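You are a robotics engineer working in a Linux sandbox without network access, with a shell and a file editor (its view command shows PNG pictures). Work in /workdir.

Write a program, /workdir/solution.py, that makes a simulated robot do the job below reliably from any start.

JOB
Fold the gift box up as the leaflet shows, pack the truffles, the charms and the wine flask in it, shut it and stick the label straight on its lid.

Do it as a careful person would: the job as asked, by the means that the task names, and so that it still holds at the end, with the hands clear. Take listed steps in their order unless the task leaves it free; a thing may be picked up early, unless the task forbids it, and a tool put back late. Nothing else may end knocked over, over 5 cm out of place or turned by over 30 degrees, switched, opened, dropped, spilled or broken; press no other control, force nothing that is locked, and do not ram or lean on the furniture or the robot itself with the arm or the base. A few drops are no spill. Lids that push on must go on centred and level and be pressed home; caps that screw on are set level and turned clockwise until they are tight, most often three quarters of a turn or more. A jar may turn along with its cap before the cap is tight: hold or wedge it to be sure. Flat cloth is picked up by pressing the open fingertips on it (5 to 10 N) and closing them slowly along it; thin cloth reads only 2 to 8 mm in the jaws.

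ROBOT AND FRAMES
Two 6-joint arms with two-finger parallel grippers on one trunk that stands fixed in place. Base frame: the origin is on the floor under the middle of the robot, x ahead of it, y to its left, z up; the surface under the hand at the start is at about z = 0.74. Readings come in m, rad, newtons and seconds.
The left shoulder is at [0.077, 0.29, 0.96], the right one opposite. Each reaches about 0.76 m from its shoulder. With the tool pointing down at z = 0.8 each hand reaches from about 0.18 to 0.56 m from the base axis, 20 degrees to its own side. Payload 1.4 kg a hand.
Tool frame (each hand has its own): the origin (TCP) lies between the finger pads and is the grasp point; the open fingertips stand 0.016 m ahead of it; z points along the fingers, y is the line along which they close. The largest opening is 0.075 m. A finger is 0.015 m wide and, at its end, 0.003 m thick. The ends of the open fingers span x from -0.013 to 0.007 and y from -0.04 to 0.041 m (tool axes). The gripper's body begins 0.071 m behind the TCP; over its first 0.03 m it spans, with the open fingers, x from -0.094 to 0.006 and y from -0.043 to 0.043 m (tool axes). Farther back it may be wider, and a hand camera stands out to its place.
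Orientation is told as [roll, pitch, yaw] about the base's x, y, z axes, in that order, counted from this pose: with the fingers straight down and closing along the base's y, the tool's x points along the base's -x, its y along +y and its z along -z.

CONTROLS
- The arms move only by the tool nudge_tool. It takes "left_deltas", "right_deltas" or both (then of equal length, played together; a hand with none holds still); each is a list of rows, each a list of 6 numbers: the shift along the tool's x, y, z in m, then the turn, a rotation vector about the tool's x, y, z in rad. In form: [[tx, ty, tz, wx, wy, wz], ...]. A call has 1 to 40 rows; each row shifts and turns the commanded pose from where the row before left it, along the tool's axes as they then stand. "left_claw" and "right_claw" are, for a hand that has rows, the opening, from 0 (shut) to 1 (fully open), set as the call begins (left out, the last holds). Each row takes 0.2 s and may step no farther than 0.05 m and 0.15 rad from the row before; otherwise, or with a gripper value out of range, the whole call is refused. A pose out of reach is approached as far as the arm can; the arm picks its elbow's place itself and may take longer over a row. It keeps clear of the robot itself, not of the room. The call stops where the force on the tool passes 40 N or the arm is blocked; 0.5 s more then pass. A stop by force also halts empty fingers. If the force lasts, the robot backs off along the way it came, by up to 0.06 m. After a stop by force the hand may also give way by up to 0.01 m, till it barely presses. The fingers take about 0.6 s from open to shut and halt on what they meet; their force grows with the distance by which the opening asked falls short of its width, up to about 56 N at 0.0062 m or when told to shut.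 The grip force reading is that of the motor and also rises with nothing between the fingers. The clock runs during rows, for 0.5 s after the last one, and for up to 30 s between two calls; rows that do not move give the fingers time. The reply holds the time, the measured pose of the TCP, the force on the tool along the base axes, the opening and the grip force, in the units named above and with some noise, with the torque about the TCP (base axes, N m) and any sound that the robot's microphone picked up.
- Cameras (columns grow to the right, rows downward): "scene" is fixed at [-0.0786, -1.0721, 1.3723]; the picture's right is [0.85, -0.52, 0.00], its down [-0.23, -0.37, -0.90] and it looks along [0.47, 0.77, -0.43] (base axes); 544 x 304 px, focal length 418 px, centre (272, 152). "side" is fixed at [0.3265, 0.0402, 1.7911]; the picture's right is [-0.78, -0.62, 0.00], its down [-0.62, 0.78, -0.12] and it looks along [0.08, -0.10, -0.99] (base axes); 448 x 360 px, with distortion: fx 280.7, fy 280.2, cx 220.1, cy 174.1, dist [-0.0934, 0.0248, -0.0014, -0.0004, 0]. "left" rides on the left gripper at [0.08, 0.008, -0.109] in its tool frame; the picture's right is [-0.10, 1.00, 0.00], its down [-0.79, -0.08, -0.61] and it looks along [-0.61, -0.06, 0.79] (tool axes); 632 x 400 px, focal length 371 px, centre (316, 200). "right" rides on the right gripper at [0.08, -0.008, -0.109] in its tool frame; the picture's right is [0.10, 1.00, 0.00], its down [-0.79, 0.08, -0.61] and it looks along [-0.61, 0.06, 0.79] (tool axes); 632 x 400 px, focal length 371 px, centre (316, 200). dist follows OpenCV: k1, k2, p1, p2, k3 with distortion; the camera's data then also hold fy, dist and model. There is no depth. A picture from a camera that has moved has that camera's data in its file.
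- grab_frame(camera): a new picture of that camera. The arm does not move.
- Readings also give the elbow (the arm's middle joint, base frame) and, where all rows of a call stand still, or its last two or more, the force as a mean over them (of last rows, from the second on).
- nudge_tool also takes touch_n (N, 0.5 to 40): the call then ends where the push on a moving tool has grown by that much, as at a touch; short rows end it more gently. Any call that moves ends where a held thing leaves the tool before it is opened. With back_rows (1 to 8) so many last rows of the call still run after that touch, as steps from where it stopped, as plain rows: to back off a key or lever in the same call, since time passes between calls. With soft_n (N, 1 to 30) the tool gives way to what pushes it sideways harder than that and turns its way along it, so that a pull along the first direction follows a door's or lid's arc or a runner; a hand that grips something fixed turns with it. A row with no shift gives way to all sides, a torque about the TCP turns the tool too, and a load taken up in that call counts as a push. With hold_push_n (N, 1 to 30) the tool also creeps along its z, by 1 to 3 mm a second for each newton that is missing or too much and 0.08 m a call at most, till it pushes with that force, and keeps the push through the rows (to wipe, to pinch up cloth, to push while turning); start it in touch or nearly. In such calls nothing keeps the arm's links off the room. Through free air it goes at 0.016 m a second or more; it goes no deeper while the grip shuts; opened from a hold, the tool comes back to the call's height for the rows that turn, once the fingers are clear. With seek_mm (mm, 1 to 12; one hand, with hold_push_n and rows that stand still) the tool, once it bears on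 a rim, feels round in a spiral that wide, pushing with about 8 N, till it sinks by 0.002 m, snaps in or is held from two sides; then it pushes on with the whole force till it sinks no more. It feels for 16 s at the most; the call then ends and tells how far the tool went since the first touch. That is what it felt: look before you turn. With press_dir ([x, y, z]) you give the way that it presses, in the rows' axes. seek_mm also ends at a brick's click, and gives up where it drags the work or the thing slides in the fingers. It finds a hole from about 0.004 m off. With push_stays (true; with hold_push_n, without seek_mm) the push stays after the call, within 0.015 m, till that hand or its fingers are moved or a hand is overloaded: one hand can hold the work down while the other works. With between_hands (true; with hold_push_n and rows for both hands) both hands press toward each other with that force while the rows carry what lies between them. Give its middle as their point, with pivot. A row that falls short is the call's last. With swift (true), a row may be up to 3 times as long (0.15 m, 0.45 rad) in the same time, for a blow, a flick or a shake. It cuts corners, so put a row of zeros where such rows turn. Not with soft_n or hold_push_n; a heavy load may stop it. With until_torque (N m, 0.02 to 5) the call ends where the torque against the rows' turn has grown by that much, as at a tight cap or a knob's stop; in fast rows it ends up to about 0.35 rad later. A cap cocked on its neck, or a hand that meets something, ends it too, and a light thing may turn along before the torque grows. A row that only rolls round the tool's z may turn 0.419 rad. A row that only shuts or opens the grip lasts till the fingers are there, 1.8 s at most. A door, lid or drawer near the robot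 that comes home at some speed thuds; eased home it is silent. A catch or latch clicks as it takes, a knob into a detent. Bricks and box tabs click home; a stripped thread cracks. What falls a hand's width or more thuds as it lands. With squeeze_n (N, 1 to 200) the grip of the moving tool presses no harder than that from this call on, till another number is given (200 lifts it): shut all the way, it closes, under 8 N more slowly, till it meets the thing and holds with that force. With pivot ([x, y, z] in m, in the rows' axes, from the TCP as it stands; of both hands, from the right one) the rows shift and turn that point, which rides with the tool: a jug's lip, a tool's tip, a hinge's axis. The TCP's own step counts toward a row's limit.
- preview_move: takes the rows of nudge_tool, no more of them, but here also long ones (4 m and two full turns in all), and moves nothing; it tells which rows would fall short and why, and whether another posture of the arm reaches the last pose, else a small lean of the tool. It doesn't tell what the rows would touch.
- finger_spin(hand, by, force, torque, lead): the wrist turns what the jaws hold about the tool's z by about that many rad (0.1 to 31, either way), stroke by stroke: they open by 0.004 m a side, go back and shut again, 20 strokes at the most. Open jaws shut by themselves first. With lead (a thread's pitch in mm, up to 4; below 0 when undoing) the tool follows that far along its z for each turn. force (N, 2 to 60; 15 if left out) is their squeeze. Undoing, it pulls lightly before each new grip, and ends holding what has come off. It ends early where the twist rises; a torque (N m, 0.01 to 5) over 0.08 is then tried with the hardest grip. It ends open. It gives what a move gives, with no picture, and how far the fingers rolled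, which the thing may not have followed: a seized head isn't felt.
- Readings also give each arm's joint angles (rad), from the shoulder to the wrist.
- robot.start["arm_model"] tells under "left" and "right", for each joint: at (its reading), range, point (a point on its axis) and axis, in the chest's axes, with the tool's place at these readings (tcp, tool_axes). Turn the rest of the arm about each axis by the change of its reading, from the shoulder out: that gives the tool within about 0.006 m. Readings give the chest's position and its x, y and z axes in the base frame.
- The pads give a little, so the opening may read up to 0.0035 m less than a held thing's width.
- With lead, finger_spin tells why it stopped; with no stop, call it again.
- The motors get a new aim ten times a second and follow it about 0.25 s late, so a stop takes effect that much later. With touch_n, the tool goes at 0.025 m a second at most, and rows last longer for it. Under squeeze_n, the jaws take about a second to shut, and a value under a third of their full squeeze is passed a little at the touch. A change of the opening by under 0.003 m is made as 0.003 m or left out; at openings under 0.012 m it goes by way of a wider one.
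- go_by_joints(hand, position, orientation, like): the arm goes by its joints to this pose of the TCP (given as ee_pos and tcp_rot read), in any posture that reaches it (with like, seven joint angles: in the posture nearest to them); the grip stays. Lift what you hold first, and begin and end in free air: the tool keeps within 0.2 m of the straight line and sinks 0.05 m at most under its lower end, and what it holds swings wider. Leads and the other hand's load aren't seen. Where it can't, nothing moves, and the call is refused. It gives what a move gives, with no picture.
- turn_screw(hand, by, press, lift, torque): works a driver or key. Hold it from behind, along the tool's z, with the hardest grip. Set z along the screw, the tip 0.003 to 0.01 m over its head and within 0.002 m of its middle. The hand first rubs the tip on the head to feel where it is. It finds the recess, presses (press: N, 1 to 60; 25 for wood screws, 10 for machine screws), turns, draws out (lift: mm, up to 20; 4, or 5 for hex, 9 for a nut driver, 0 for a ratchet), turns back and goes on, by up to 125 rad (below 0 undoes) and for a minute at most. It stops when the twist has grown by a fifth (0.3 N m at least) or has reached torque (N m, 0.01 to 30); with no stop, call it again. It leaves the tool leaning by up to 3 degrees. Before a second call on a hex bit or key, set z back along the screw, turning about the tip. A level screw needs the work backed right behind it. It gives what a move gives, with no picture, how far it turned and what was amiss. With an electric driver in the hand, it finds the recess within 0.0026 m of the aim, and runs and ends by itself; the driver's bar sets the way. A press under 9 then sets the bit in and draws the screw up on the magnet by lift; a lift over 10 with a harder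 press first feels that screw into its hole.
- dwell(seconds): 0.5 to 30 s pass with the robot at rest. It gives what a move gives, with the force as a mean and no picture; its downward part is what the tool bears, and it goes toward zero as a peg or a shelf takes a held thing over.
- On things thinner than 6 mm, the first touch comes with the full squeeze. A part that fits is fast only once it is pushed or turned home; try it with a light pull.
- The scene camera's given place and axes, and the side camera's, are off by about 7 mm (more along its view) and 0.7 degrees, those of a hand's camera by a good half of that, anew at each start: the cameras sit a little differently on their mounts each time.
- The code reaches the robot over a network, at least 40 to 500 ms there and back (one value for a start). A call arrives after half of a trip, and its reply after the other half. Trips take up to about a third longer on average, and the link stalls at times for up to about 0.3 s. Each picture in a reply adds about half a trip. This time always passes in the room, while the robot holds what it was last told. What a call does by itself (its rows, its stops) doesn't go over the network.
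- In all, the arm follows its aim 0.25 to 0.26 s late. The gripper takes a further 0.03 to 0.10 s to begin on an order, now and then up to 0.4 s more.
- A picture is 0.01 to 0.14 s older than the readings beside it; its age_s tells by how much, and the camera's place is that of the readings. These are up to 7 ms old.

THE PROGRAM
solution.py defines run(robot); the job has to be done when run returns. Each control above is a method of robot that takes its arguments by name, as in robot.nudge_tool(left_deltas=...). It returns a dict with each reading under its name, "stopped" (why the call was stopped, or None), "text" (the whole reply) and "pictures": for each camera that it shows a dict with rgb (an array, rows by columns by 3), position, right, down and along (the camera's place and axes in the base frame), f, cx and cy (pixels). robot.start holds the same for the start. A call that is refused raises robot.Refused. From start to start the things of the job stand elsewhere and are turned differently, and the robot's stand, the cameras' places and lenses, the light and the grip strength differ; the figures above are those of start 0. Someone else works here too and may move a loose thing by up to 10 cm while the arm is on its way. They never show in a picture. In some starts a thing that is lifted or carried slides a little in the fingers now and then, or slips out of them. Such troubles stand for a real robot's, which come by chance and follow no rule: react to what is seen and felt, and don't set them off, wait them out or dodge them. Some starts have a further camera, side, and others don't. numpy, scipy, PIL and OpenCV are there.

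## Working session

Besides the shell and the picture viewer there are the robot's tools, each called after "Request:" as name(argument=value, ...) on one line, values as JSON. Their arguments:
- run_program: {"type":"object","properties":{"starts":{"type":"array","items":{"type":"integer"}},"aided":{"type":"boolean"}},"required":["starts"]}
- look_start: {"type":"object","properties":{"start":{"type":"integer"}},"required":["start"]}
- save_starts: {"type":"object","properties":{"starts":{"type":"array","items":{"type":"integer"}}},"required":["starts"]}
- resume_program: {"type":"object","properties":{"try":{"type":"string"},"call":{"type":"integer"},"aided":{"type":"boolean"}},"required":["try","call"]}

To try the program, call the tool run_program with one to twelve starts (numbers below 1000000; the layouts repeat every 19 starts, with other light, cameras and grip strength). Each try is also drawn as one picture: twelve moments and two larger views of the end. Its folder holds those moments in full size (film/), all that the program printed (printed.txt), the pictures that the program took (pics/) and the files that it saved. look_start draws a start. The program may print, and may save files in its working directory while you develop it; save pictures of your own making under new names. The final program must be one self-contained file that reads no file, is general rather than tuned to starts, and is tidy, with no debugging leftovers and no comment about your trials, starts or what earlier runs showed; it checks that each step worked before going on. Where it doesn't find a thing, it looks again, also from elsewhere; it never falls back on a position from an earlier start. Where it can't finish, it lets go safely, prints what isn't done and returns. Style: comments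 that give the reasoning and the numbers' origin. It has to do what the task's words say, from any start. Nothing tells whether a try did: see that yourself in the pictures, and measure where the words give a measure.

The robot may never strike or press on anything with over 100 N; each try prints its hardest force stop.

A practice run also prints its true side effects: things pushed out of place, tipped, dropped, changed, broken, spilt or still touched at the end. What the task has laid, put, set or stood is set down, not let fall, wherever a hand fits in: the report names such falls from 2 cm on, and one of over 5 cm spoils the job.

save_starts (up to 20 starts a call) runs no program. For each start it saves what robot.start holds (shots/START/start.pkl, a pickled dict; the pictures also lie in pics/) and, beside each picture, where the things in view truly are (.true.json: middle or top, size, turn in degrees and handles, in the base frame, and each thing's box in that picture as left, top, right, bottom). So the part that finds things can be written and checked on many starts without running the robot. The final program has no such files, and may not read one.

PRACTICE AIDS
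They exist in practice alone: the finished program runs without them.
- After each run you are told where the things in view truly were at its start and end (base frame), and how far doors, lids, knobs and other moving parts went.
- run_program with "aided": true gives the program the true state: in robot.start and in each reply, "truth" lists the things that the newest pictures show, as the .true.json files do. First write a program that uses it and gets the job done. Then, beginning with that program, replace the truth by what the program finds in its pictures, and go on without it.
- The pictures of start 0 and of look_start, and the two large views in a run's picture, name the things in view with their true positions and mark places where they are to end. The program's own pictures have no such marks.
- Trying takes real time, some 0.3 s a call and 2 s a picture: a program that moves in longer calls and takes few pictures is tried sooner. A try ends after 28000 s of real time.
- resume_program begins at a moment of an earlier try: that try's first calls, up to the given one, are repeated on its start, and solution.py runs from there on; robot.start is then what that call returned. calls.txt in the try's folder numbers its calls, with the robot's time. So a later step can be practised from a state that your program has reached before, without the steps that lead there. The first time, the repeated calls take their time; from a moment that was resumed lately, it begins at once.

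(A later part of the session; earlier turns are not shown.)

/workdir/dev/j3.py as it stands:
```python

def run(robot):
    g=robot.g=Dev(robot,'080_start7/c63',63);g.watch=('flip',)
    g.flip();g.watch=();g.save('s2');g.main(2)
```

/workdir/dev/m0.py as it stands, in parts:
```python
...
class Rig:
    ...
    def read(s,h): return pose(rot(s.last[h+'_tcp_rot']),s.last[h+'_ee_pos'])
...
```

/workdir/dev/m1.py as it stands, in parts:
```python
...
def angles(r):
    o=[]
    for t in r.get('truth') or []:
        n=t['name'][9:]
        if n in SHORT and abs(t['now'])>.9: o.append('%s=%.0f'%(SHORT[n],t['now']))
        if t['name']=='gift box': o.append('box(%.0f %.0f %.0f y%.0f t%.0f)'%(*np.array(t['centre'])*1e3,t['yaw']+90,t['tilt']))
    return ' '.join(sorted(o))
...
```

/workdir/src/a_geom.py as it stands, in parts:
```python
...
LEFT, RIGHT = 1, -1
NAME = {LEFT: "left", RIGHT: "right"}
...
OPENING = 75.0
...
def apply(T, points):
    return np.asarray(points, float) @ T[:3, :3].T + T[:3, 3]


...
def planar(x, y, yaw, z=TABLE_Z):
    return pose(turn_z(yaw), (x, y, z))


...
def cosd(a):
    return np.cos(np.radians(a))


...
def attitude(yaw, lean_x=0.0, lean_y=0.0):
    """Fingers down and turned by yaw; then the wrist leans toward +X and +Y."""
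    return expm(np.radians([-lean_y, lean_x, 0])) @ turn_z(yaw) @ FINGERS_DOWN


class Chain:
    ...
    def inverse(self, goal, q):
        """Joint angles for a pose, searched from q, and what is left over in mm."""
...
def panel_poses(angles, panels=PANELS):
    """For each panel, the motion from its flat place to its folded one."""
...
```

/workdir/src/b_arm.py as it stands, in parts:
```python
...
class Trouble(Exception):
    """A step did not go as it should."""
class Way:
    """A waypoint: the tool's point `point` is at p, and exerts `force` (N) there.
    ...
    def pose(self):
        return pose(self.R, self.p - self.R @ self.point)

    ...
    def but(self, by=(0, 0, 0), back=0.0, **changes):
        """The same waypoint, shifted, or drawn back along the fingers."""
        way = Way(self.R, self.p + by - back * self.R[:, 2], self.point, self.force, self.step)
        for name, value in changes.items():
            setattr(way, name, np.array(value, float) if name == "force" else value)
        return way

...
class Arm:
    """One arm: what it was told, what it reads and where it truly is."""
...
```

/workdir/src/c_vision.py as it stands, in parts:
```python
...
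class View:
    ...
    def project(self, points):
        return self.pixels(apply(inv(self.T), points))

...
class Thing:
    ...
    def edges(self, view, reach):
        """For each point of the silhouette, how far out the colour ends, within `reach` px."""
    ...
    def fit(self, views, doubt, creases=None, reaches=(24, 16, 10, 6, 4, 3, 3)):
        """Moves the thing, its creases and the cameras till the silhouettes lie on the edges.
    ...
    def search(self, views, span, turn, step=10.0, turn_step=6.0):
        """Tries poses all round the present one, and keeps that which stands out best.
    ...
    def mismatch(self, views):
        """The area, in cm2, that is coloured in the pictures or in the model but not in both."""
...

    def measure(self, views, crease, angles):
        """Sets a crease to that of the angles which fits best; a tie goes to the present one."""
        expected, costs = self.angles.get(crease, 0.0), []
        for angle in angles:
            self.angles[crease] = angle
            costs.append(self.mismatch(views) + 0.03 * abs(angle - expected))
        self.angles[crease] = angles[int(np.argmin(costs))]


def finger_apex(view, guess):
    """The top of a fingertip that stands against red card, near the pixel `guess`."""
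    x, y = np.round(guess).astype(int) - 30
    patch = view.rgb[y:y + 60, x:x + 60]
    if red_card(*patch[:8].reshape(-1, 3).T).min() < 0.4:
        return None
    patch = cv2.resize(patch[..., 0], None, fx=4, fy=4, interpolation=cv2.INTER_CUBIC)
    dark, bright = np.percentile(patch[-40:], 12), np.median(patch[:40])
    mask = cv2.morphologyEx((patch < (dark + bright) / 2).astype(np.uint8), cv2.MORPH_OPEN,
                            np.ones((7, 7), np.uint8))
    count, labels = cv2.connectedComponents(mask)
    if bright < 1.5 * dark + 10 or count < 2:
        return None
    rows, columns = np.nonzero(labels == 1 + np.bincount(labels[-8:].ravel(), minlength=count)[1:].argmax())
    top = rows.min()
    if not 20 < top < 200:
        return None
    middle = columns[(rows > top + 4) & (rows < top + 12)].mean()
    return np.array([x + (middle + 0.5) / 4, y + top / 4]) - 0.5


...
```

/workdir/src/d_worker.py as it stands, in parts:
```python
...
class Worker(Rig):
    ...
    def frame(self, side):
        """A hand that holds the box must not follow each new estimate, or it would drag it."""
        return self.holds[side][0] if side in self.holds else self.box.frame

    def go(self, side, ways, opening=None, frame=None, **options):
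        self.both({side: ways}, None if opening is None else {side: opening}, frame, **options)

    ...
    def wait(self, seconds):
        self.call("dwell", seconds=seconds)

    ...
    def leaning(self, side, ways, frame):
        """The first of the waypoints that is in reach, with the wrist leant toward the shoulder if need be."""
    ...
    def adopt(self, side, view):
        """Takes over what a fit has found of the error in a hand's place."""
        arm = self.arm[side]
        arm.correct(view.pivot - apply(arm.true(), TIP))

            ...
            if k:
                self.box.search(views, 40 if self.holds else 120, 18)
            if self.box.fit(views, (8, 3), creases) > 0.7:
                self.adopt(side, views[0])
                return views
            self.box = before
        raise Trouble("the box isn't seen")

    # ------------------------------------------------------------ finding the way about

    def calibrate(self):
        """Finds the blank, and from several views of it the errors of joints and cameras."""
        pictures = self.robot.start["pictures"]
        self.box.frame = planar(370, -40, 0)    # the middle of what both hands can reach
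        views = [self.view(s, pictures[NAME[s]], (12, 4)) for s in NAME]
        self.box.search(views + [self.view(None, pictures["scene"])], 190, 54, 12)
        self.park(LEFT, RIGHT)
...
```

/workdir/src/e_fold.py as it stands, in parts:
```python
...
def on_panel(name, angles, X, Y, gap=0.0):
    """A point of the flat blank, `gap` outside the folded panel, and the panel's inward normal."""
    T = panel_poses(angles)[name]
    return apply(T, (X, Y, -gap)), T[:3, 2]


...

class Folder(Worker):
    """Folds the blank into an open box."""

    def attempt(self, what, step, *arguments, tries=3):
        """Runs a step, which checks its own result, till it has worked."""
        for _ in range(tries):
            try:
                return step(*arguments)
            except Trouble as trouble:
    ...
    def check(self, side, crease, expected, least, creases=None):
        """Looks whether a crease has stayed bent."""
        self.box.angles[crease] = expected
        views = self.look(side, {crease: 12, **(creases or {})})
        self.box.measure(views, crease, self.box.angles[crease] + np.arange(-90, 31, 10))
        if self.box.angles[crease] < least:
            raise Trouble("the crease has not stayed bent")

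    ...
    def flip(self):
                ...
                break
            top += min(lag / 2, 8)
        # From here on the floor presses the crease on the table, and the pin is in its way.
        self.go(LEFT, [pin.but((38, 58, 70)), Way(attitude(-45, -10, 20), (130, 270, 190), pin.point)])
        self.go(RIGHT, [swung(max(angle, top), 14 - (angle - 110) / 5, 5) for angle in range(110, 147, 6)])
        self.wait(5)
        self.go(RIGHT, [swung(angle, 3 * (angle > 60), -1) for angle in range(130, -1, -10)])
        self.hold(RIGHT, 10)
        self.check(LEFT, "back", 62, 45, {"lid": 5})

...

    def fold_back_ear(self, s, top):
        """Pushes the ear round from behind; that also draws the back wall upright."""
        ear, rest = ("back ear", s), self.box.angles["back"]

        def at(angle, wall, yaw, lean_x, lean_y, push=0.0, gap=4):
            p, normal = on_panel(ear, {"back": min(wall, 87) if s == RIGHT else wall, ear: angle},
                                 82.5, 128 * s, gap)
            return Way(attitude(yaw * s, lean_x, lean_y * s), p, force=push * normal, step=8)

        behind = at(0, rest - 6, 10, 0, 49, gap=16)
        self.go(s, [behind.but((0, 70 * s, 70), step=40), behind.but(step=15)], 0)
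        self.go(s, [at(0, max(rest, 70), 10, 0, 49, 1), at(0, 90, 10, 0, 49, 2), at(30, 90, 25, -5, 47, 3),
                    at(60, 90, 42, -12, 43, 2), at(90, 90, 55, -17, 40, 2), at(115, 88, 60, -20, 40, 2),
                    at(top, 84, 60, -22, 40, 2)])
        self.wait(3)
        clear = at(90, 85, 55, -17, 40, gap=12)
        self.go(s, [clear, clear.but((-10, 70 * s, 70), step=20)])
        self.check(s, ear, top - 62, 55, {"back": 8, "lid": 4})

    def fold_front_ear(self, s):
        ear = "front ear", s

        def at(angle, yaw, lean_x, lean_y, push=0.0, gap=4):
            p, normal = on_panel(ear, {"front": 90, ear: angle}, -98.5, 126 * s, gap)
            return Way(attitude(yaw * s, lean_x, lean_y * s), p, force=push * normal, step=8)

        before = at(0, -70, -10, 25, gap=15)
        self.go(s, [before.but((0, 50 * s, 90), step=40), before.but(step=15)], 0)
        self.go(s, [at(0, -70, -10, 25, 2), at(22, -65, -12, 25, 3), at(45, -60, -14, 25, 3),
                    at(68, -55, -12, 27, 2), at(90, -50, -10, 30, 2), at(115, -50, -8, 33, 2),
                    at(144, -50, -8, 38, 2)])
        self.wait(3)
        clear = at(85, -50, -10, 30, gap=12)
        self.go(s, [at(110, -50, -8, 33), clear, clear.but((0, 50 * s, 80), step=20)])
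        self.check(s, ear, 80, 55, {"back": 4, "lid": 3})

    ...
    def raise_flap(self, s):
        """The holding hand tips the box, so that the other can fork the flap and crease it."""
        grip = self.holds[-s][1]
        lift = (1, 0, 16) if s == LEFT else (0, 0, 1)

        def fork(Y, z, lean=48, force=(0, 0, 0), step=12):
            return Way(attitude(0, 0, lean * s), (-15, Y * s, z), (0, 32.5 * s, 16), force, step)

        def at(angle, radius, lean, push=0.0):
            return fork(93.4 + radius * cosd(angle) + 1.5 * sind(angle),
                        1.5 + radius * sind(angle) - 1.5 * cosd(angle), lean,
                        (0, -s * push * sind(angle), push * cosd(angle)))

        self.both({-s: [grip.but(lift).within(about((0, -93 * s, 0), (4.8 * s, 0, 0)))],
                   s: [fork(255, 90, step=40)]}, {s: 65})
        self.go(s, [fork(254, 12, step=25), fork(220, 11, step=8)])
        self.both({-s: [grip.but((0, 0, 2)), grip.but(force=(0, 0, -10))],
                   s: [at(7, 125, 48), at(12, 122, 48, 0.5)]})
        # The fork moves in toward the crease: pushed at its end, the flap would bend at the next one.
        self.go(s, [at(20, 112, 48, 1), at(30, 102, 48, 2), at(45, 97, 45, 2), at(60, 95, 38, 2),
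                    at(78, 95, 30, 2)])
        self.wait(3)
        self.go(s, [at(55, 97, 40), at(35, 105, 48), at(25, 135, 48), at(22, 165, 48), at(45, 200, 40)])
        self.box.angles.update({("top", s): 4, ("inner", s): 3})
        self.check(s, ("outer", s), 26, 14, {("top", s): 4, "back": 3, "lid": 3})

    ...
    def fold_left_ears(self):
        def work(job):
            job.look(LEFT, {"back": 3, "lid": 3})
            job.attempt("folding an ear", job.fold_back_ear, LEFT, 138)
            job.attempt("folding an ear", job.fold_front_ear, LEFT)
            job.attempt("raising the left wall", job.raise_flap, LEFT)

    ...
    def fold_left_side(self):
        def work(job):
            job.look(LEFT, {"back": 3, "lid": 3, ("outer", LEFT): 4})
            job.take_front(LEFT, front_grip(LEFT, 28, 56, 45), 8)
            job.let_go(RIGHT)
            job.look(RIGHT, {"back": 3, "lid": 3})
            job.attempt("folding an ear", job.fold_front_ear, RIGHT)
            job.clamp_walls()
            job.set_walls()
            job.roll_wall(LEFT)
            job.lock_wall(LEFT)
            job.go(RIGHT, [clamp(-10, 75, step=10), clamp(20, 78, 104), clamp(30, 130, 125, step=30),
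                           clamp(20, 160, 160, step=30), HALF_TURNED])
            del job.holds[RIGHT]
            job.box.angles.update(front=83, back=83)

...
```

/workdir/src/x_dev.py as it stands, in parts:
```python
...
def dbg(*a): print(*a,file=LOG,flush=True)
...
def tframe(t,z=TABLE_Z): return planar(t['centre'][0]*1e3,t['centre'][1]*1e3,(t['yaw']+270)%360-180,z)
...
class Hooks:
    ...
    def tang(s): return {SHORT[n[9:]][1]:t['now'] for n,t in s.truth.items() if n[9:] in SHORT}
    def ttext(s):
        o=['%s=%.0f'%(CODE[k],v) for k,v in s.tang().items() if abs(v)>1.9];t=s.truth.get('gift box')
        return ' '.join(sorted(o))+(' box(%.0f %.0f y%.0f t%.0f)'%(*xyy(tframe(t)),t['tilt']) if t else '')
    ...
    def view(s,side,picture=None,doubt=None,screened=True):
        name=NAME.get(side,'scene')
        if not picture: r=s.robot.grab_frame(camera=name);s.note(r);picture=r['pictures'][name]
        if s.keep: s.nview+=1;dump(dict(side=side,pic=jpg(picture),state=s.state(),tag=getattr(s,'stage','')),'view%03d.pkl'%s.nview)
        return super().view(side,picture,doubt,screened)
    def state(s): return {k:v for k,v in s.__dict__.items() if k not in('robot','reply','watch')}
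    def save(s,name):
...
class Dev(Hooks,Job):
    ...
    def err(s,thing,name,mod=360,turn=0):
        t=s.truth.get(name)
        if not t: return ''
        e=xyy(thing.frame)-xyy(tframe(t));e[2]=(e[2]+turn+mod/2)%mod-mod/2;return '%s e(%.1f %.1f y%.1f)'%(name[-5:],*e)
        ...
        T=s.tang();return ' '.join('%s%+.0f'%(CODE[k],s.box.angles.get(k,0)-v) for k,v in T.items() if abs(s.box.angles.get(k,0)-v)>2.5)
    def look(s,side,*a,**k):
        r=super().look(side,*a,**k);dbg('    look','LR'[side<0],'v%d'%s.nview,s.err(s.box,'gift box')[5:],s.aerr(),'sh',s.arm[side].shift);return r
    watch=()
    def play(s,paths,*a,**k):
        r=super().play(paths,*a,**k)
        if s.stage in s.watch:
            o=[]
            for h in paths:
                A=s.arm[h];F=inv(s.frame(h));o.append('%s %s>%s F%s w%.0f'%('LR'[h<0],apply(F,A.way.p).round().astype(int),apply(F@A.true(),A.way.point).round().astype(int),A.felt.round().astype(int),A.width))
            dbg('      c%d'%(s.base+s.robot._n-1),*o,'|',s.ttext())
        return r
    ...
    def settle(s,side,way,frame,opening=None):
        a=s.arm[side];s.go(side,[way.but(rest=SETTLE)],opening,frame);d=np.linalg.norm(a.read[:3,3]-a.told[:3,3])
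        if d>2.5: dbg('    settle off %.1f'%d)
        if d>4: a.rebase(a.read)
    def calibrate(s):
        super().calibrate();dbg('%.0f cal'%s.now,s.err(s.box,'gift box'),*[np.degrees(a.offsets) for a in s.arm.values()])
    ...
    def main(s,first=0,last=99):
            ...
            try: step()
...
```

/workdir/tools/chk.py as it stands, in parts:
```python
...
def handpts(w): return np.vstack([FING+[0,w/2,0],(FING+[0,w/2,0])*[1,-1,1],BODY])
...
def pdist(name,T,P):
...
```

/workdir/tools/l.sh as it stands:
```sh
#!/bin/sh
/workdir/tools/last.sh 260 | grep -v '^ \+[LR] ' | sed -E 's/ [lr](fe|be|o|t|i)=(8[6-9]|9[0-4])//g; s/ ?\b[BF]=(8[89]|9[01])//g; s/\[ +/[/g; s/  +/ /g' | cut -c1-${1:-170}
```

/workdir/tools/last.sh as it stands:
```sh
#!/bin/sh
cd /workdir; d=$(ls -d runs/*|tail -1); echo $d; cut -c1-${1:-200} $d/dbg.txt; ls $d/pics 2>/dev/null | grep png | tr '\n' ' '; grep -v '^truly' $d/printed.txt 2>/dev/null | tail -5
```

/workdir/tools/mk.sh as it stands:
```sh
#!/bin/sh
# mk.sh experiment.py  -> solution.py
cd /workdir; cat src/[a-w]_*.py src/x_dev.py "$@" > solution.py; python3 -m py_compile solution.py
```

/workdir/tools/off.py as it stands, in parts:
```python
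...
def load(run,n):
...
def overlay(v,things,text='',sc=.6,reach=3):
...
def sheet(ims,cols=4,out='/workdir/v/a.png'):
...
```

```bash
cd /workdir && cat > tools/lk.py <<'E'
"""lk.py run n... : hand+scene views n,n+1 with the believed state (before the fit) or, with T, the truth"""
import sys;sys.path.insert(0,'/workdir/tools')
from off import *
ims=[];T='T' in sys.argv
for n in [int(a) for a in sys.argv[2:] if a!='T']:
    for k in(0,1):
        g=load(sys.argv[1],n+k);v=g.view(g.side,g.pic)
        if T: g.box.frame=tframe(g.truth['gift box']);g.box.angles=g.tang()
        if k:
            c=v.project(g.box.frame[:3,3]+(0,0,50)).astype(int);im=overlay(v,[g.box],'',2);x,y=np.clip(2*c-(170,130),0,None);im=im[y:y+260,x:x+340]
        else: im=overlay(v,[g.box],'%d %s'%(n,g.ttext().split('box')[0]),.65)
        ims.append(im)
sheet([np.hstack([np.pad(i,((0,260-i.shape[0]),(0,0),(0,0))) for i in ims[k:k+2]]) for k in range(0,len(ims),2)],2)
E
python3 tools/lk.py 081 32 36; grep -n -A9 "^def back_ear" dev/steps.py | cut -c1-250; grep -h "^be\|^ L\|^snap" runs/040_start7/dbg.txt | cut -c1-130 | head -12
```

```text
46:def back_ear(g,h,top=138,locked=False):
47-    def at(ph,wall,yaw,lx,ly,gap=4,F=0,r=26):
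48-        T=panel_poses({'back':87 if locked else wall,('back ear',h):ph})['back ear',h];return Way(attitude(h*yaw,lx,h*ly),apply(T,(56.5+r,h*128,-gap)),force=F*T[:3,2],step=8)
49-    w=at(0,55,10,0,49,16)
50-    g.go('',h,[Way(w.R,w.p+[0,h*70,70]),w],opening=0)
51-    for a in((0,70,10,0,49,4,1),(0,90,10,0,49,4,2),(30,90,25,-5,47,4,3),(60,90,42,-12,43,4,2),(90,90,55,-17,40,4,2),(115,88,60,-20,40,4,2),(top,84,60,-22,40,4,2)): g.go('be%d'%a[0] if a[0] in(90,top) else None,h,at(*a))
52-    g.call('dwell',seconds=4)
53-    w=at(90,85,55,-17,40,12);g.go('',h,[w,Way(w.R,w.p+[-10,h*70,70],step=20)]);g.snap()
54-def front_ear(g,h,top=144):
55-    def at(ph,yaw,lx,ly,gap=4,F=0):
 L [ 85.2 129.4  10.7] F[ 3  0 -1] w0 B=45 F=89 box(317 6 741 y0 t0)
be0 L [ 67.6 129.2  22.8] F[-2  1  2] w0 F=90 box(317 6 742 y0 t0) lbe=10
be0 L [ 56.7 129.2  25.7] F[ 3  1 -2] w0 B=70 F=90 box(317 6 742 y1 t0) lbe=15
be30 L [ 35.5 124.0  28.1] F[ 2  1 -2] w0 B=73 F=89 box(317 6 742 y1 t0) lbe=40
be60 L [ 22.9 111.3  28.2] F[ 2  1 -2] w0 B=72 F=89 box(317 6 741 y1 t0) lbe=63
be90 L [17.0 92.8 29.6] F[-1  2  2] w0 B=64 F=89 box(317 6 741 y1 t0) lbe=90
be115 L [22.3 76.5 31.9] F[0 1 1] w0 B=61 F=89 box(317 6 741 y1 t0) lbe=110
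be130 L [28.5 68.1 32.6] F[ 0  1 -2] w0 B=59 F=89 box(317 6 741 y1 t0) lbe=122
 L [  9.6 173.2 100.2] F[ 0  0 -3] w0 F=89 box(317 6 741 y1 t0) lbe=62
 L [-73.9 126.5  43.8] F[ 0 -1  2] w0 B=59 F=89 box(317 6 741 y1 t0) lbe=62
 L [-22.1 156.7 123.0] F[ 0 -1 -2] w0 B=59 F=89 box(318 5 741 y0 t0) lbe=62 lfe=68
```

View /workdir/v/a.png

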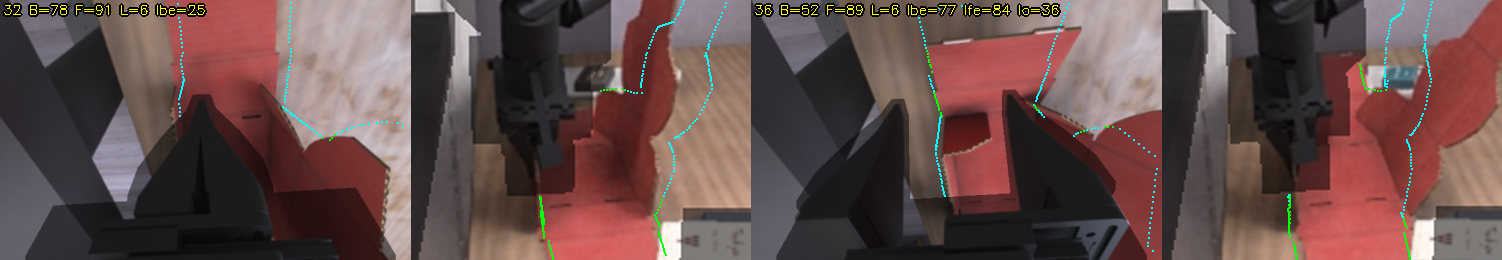

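```bash
cd /workdir && python3 - <<'E'
p='src/d_worker.py';s=open(p).read()
a=s.index("    def look(");b=s.index("    # ------------------------------------------------------------ finding the way")
s=s[:a]+'''    def look(self, side, creases=None, spot=(-30, 150, 145)):
        """Finds the box anew with a hand's camera, from that hand's side, and the scene camera.

        `creases` = {name: how far its angle may be off}. Gives the two views.
        """
        for k in range(3):
            X, Y, Z = spot
            ways = [Way(attitude(-90 * side, 0, 14 * side), (X + ahead, side * (Y + 15 * k), Z + 30 * k))
                    for ahead in (0, 25, 50, 80)]
            self.settle(side, self.leaning(side, ways, self.box.frame), self.box.frame, OPENING)
            views, before = [self.view(side), self.view(None)], copy.copy(self.box)
            if self.match(views, creases or {}, k):
                self.adopt(side, views[0])
                return views
            self.box = before
        raise Trouble("the box isn't seen")

    def match(self, views, creases, lost):
        """Fits the box to the views: first coarsely by area, then finely by its edges."""
        if lost:
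            self.box.search(views, 40 if self.holds else 120, 18)
        for crease, doubt in creases.items():
            if doubt >= 8:
                self.box.measure(views, crease, np.arange(-4 * doubt, 4 * doubt + 1, 4))
        return self.box.fit(views, (8, 3), creases) > 0.7

'''+s[b:]
open(p,'w').write(s)
p='src/c_vision.py';s=open(p).read()
a=s.index("    def measure(");b=s.index("def finger_apex")
s=s[:a]+'''    def measure(self, views, crease, turns):
        """Changes a crease by that of the turns which fits best; a tie goes to the least."""
        expected, costs = self.angles.get(crease, 0.0), []
        for turn in turns:
            self.angles[crease] = expected + turn
            costs.append(self.mismatch(views) + 0.02 * abs(turn))
        self.angles[crease] = expected + turns[np.argmin(costs)]


'''+s[b:]
open(p,'w').write(s)
p='src/e_fold.py';s=open(p).read()
s=s.replace('''        views = self.look(side, {crease: 12, **(creases or {})})
        self.box.measure(views, crease, self.box.angles[crease] + np.arange(-90, 31, 10))
''','''        views = self.look(side, {**(creases or {}), crease: 7})
        self.box.measure(views, crease, np.arange(-100, 31, 5))
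''')
s=s.replace('''class Folder(''','''LOOSE = {"back": 9, "lid": 4}           # how far they stray, till the side walls hold them


class Folder(''')
s=s.replace('self.check(LEFT, "back", 62, 45, {"lid": 5})','self.box.angles["lid"] = 3\n        self.check(LEFT, "back", 62, 45, LOOSE)')
s=s.replace("{**(creases or {}), crease: 7}","{crease: 7, **(creases or {})}")
s=s.replace('{"back": 8, "lid": 4}','LOOSE').replace('{"back": 4, "lid": 3}','LOOSE').replace('{("top", s): 4, "back": 3, "lid": 3}','{**LOOSE, ("top", s): 4}').replace('{"back": 3, "lid": 3}','LOOSE').replace('{"back": 3, "lid": 3, ("outer", LEFT): 4}','{**LOOSE, ("outer", LEFT): 4}')
a=s.index("    def fold_back_ear");b=s.index("    def fold_front_ear")
s=s[:a]+'''    def fold_back_ear(self, s, top):
        """Pushes the ear round from behind."""
        ear, rest = ("back ear", s), self.box.angles["back"]

        def at(angle, yaw, lean_x, lean_y, push=0.0, gap=4):
            # The push also draws the back wall upright, by some degrees a newton.
            wall = min(rest + 4.5 * push * cosd(angle), 87)
            p, normal = on_panel(ear, {"back": wall, ear: angle}, 89, 124 * s, gap)
            return Way(attitude(yaw * s, lean_x, lean_y * s), p, force=push * normal, step=7)

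        behind = at(0, 10, 0, 49, gap=17)
        self.go(s, [behind.but((-10, 80 * s, 70), step=40), behind.but((0, 30 * s, 18), step=20), behind], 0)
        self.go(s, [at(0, 10, 0, 49, 1), at(5, 12, 0, 49, 3), at(30, 25, -5, 47, 3.5), at(60, 42, -12, 43, 3),
                    at(90, 55, -17, 40, 3), at(115, 60, -20, 40, 3), at(top, 60, -22, 40, 3)])
        self.wait(3)
        clear = at(85, 55, -17, 40, gap=12)
        self.go(s, [at(110, 60, -20, 40), clear, clear.but((-10, 70 * s, 70), step=20)])
        self.check(s, ear, top - 62, 55, LOOSE)

'''+s[b:]
open(p,'w').write(s)
p='src/x_dev.py';s=open(p).read()
s=s.replace("    def play(s,paths,*a,**k):\n","""    split=()
    def play(s,paths,*a,**k):
        if s.stage in s.split and len(paths)==1 and len(next(iter(paths.values())))>1:
            (h,W),=paths.items()
            for w in W:
                r=s.play({h:[w]},*a,**k)
                if r: break
            return r
""")
s=s.replace("'robot','reply','watch'","'robot','reply','watch','split'")
s=s.replace("    def calibrate(s):","""    def match(s,views,*a):
        r=super().match(views,*a);s.q_=np.concatenate([s.box.edges(v,3)[4] for v in views]).mean()
        if not r: dbg('    nomatch v%d %.2f'%(s.nview-1,s.q_))
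        return r
    def calibrate(s):""").replace("'v%d'%s.nview,s.err(s.box","'v%d q%.2f'%(s.nview-1,getattr(s,'q_',0)),s.err(s.box")
open(p,'w').write(s)
open('dev/j3.py','w').write('''
def run(robot):
    g=robot.g=Dev(robot,'081_start7/s2',77);g.watch=('fold_back_ear','clamp_walls','set_walls')
    g.main(2)
''')
E
tools/mk.sh dev/j3.py
```

```text
(no output)
```

Request:
resume_program(try="081_start7", call=77, aided=true)

```text
start 7: the program ran to its end; ended at 247 s after 31 calls; force stops 0; side effects: gift box front is still touched; picture: runs/082_start7/film.png
truly, at the start (base frame, m): gift box middle [0.383, 0.024, 0.741], turned -70.0 degrees; truffles middle [0.388, 0.352, 0.753], turned 74.0 degrees; gift box inside top [0.387, 0.026, 0.743], turned -70.0 degrees; charms middle [0.47, 0.328, 0.753], turned 74.0 degrees; wine flask middle [0.307, 0.376, 0.755], turned 164.0 degrees; label middle [0.395, -0.358, 0.815], turned -105.0 degrees; gift box left inner wall middle [0.313, 0.218, 0.741], turned to 0.0 degrees (shut 90.0, open 0.0); gift box left wall top middle [0.326, 0.182, 0.741], turned to 0.0 degrees (shut 90.0, open 0.0); gift box left outer wall middle [0.339, 0.146, 0.741], turned to -0.0 degrees (shut 90.0, open 0.0); gift box front wall middle [0.297, -0.007, 0.741], turned to 0.0 degrees (shut 90.0, open 0.0); gift box right front ear middle [0.338, -0.115, 0.741], turned to -0.0 degrees (shut 90.0, open 0.0); gift box left back ear middle [0.429, 0.164, 0.741], turned to 0.0 degrees (shut 90.0, open 0.0); gift box left front ear middle [0.259, 0.101, 0.741], turned to -0.0 degrees (shut 90.0, open 0.0); gift tray middle [0.388, 0.352, 0.746], turned 74.0 degrees; gift box right outer wall middle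 [0.428, -0.097, 0.741], turned to -0.0 degrees (shut 90.0, open 0.0); gift box left lid wing middle [0.517, 0.189, 0.741], turned to 0.0 degrees (shut 90.0, open 0.0)
truly, at the end (base frame, m): gift box middle [0.326, -0.016, 0.741], turned -90.0 degrees; truffles middle [0.388, 0.352, 0.753], turned 74.0 degrees; gift box inside top [0.33, -0.016, 0.743], turned -90.0 degrees; charms middle [0.47, 0.328, 0.753], turned 74.0 degrees; wine flask middle [0.307, 0.376, 0.755], turned 164.0 degrees; label middle [0.395, -0.358, 0.815], turned -105.0 degrees; gift box right front ear middle [0.271, -0.131, 0.776], turned to 0.0 degrees (shut 90.0, open 0.0); gift box front wall middle [0.27, -0.016, 0.777], turned to 90.2 degrees (shut 90.0, open 0.0); gift box right outer wall middle [0.327, -0.145, 0.742], turned to 0.7 degrees (shut 90.0, open 0.0); gift box right wall top middle [0.327, -0.184, 0.742], turned to -0.0 degrees (shut 90.0, open 0.0); gift box right back ear middle [0.391, -0.131, 0.775], turned to 0.2 degrees (shut 90.0, open 0.0); gift box back wall middle [0.39, -0.015, 0.776], turned to 77.7 degrees (shut 90.0, open 0.0); gift box right inner wall middle [0.328, -0.222, 0.743], turned to -0.0 degrees (shut 90.0, open 0.0); gift box right lid wing middle [0.411, -0.124, 0.864], turned to 0.5 degrees (shut 90.0, open 0.0); gift box left lid wing middle [0.405, 0.093, 0.865], turned to 10.7 degrees (shut 90.0, open 0.0); gift box lid middle [0.41, -0.015, 0.864], turned to -0.7 degrees (shut 90.0, open 0.0)
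truly, parts that move: gift box left inner wall turns from 90 (shut) to 0 (open) degrees: 0 at the start, 0 to 0.1 on the way, 0.1 at the end; gift box left wall top turns from 90 (shut) to 0 (open) degrees: 0 at the start, 0 to 1.6 on the way, 1 at the end; gift box left outer wall turns from 90 (shut) to 0 (open) degrees: -0 at the start, -2.1 to 2.2 on the way, -0 at the end; gift box front wall turns from 90 (shut) to 0 (open) degrees: 0 at the start, -46 to 90.5 on the way, 90.2 at the end; gift box right front ear turns from 90 (shut) to 0 (open) degrees: -0 at the start, -0 to -0 on the way, 0 at the end; gift box left back ear turns from 90 (shut) to 0 (open) degrees: 0 at the start, 0 to 18.1 on the way, 5.7 at the end; gift box left front ear turns from 90 (shut) to 0 (open) degrees: -0 at the start, -0 to -0 on the way, 0 at the end; gift box right outer wall turns from 90 (shut) to 0 (open) degrees: -0 at the start, -3.8 to 1.2 on the way, 0.7 at the end
STOP folding the ears in folding an ear: the crease has not stayed bent
```

```bash
cd /workdir && sed -i 's/; ls \$d\/pics.*tr .\\n. . .;/;/' tools/last.sh; tools/l.sh
```

```text
runs/082_start7
162 c77 carry R | B=65 L=6 box(329 -11 y0 t0)
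 look L v30 q0.99 e(-0.1 -0.1 y-0.3) B+4 L-10 sh [-1.7 3.9 0.1]
 c82 L [85 124 25]>[85 123 25] F[-1 0 1] w0 | B=65 L=6 box(330 -11 y0 t0)
 c83 L [51 68 43]>[73 75 48] F[2 15 5] w0 | B=99 L=6 lbe=18 lw=19 box(335 -21 y-4 t0)
 c85 L [28 176 113]>[27 176 110] F[-1 0 0] w0 | B=78 L=6 lbe=6 lw=8 box(327 -15 y1 t0)
 c86 L [-30 150 145]>[-30 149 144] F[2 -1 0] w75 | B=78 L=6 lbe=6 lw=8 box(327 -15 y1 t0)
 look L v32 q0.84 e(0.5 -2.0 y-1.2) lbe+70 lw-8 B+5 L-12 sh [-0.3 6.2 2.9]
189 c81 fold_back_ear L TROUBLE the crease has not stayed bent | B=78 L=6 lbe=6 lw=8 box(327 -15 y1 t0)
 c91 L [79 124 31]>[78 124 31] F[0 0 2] w0 | B=78 lbe=6 lw=8 box(328 -15 y0 t0)
 c92 L [41 68 40]>[68 73 48] F[4 12 4] w0 | B=104 L=-10 lbe=16 lo=-2 lw=24 box(328 -16 y0 t1)
 c94 L [18 176 107]>[18 175 106] F[-1 -1 -2] w0 | B=104 L=-10 lbe=6 lw=11 box(327 -15 y0 t0)
 c95 L [-30 150 145]>[-30 149 144] F[1 -1 0] w75 | B=78 L=-10 lbe=6 lw=11 box(328 -15 y0 t0)
 look L v34 q0.82 e(0.1 1.8 y-0.8) lbe+71 lw-11 B+4 L+5 sh [-0.4 2.2 -1.4]
216 c90 fold_back_ear L TROUBLE the crease has not stayed bent | B=78 L=-10 lbe=6 lw=11 box(328 -15 y0 t0)
 c100 L [79 124 31]>[79 123 31] F[1 1 0] w0 | B=78 lbe=6 lw=11 box(328 -15 y0 t0)
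 c101 L [41 68 40]>[68 73 48] F[4 9 6] w0 | B=102 lbe=16 lw=23 box(333 -21 y-4 t0)
 c103 L [18 176 108]>[19 175 106] F[0 -1 -2] w0 | B=102 lbe=6 lw=11 box(325 -16 y1 t0)
 c104 L [-30 150 145]>[-29 148 144] F[1 0 0] w74 | B=78 lbe=6 lw=11 box(326 -16 y0 t0)
 look L v36 q0.80 e(0.2 -0.5 y-0.4) lbe+71 lw-11 B+5 L-5 sh [-0.6 5.1 2.5]
243 c99 fold_back_ear L TROUBLE the crease has not stayed bent | B=78 lbe=6 lw=11 box(326 -16 y0 t0)
STOP folding the ears in folding an ear: the crease has not stayed bent
STOP folding the ears in folding an ear: the crease has not stayed bent
```

```bash
cd /workdir && cat > v/t27.py <<'E'
import sys;sys.path.insert(0,'/workdir/tools');import chk
from off import *
d=pickle.load(open('shots/7/start.pkl','rb'));A={s:Arm(s,d) for s in NAME};H=chk.handpts(0)[::2];far=H[:,2]<-6
def ev(s,wall,angle,yaw,lx,ly,X,Y,B,gap=4):
    ear='back ear',s;an={'back':wall,ear:angle,'front':90};p,n=on_panel(ear,an,X,Y*s,gap);w=Way(attitude(yaw*s,lx,ly*s),p);P=apply(w.pose(),H);PP=panel_poses(an)
    o={chk.nm(n):chk.pdist(n,PP[n],P[far] if n==ear else P).min() for n in(('wing',s),'lid','back',ear,('front ear',s))};o['tab']=P[far,2].min()
    q,e=A[s].chain.inverse(B@w.pose(),A[s].chain.at);o['j']=np.degrees(np.minimum(q-A[s].chain.range[:,0],A[s].chain.range[:,1]-q)).min()-e;return o
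def show(path,X,Y):
  for s,rest,B in((1,55,planar(330,-10,0)),(1,68,planar(330,-100,0)),(1,80,planar(330,-10,0)),(-1,83,planar(330,55,0))):
    m={};P=np.array(path,float)
    for t in np.linspace(0,len(P)-1,20):
        a,yaw,lx,ly,F=[np.interp(t,range(len(P)),c) for c in P.T]
        for k,v in ev(s,min(rest+4.5*F*cosd(a),87),a,yaw,lx,ly,X,Y,B).items():
            if v<m.get(k,(999,))[0]: m[k]=(v,a)
    print(s,rest,*['%s %.0f@%.0f'%(k,*v) for k,v in m.items()])
if __name__=='__main__':
  show([(0,10,0,49,1),(5,12,0,49,3),(30,25,-5,47,3.5),(60,42,-12,43,3),(90,55,-17,40,3),(115,60,-20,40,3),(138,60,-22,40,3)],89,124)
  show([(0,10,0,58,1),(5,12,-3,58,3),(30,25,-12,55,3.5),(60,42,-22,47,3),(90,55,-28,40,3),(115,60,-32,38,3),(138,60,-34,36,3)],87,126)
  show([(0,25,0,56,1),(5,25,-3,56,3),(30,35,-12,53,3.5),(60,48,-22,47,3),(90,55,-28,40,3),(115,60,-32,38,3),(138,60,-34,36,3)],87,126)
E
python3 v/t27.py
```

```text
1 55 wingL 6@3 lid 37@138 back 22@138 backEL 0@12 frontEL 47@116 tab 25@0 j 30@138
1 68 wingL 4@5 lid 36@138 back 21@138 backEL 0@2 frontEL 37@116 tab 28@27 j 17@138
1 80 wingL 2@12 lid 35@138 back 20@138 backEL 0@2 frontEL 27@108 tab 27@55 j 29@138
-1 83 wingR 3@19 lid 34@138 back 19@138 backER 0@0 frontER 25@108 tab 25@138 j 22@138
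1 55 wingL 20@0 lid 43@138 back 24@138 backEL 1@2 frontEL 29@123 tab 8@0 j 27@116
1 68 wingL 20@0 lid 40@138 back 24@138 backEL 0@12 frontEL 20@116 tab 12@0 j 17@138
1 80 wingL 19@0 lid 39@138 back 23@138 backEL 0@2 frontEL 10@116 tab 14@0 j 23@116
-1 83 wingR 20@12 lid 38@138 back 23@138 backER 0@0 frontER 8@116 tab 14@0 j 21@138
1 55 wingL 22@5 lid 43@138 back 24@138 backEL 0@5 frontEL 29@123 tab -4@0 j 27@116
1 68 wingL 17@3 lid 40@138 back 24@138 backEL 0@5 frontEL 20@116 tab -0@0 j 17@138
1 80 wingL 17@19 lid 39@138 back 23@138 backEL 1@0 frontEL 10@116 tab 2@0 j 23@116
-1 83 wingR 18@19 lid 38@138 back 23@138 backER 2@0 frontER 8@116 tab 1@0 j 21@138
```

```bash
cd /workdir; ls; wc -l src/*.py; cat tools/mk.sh; cat dev/j3.py; cat dev/j1.py
```

```text
__pycache__
dev
old
pics
runs
shots
solution.py
src
start0
tools
v
  180 src/a_geom.py
  221 src/b_arm.py
  346 src/c_vision.py
  286 src/d_worker.py
  444 src/e_fold.py
  310 src/f_pack.py
   12 src/g_run.py
  112 src/x_dev.py
 1911 total
#!/bin/sh
# mk.sh experiment.py  -> solution.py
cd /workdir; cat src/[a-w]_*.py src/x_dev.py "$@" > solution.py; python3 -m py_compile solution.py

def run(robot):
    g=robot.g=Dev(robot,'081_start7/s2',77);g.watch=('fold_back_ear','clamp_walls','set_walls')
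    g.main(2)

def run(robot):
    g=robot.g=Dev(robot);g.main()
```

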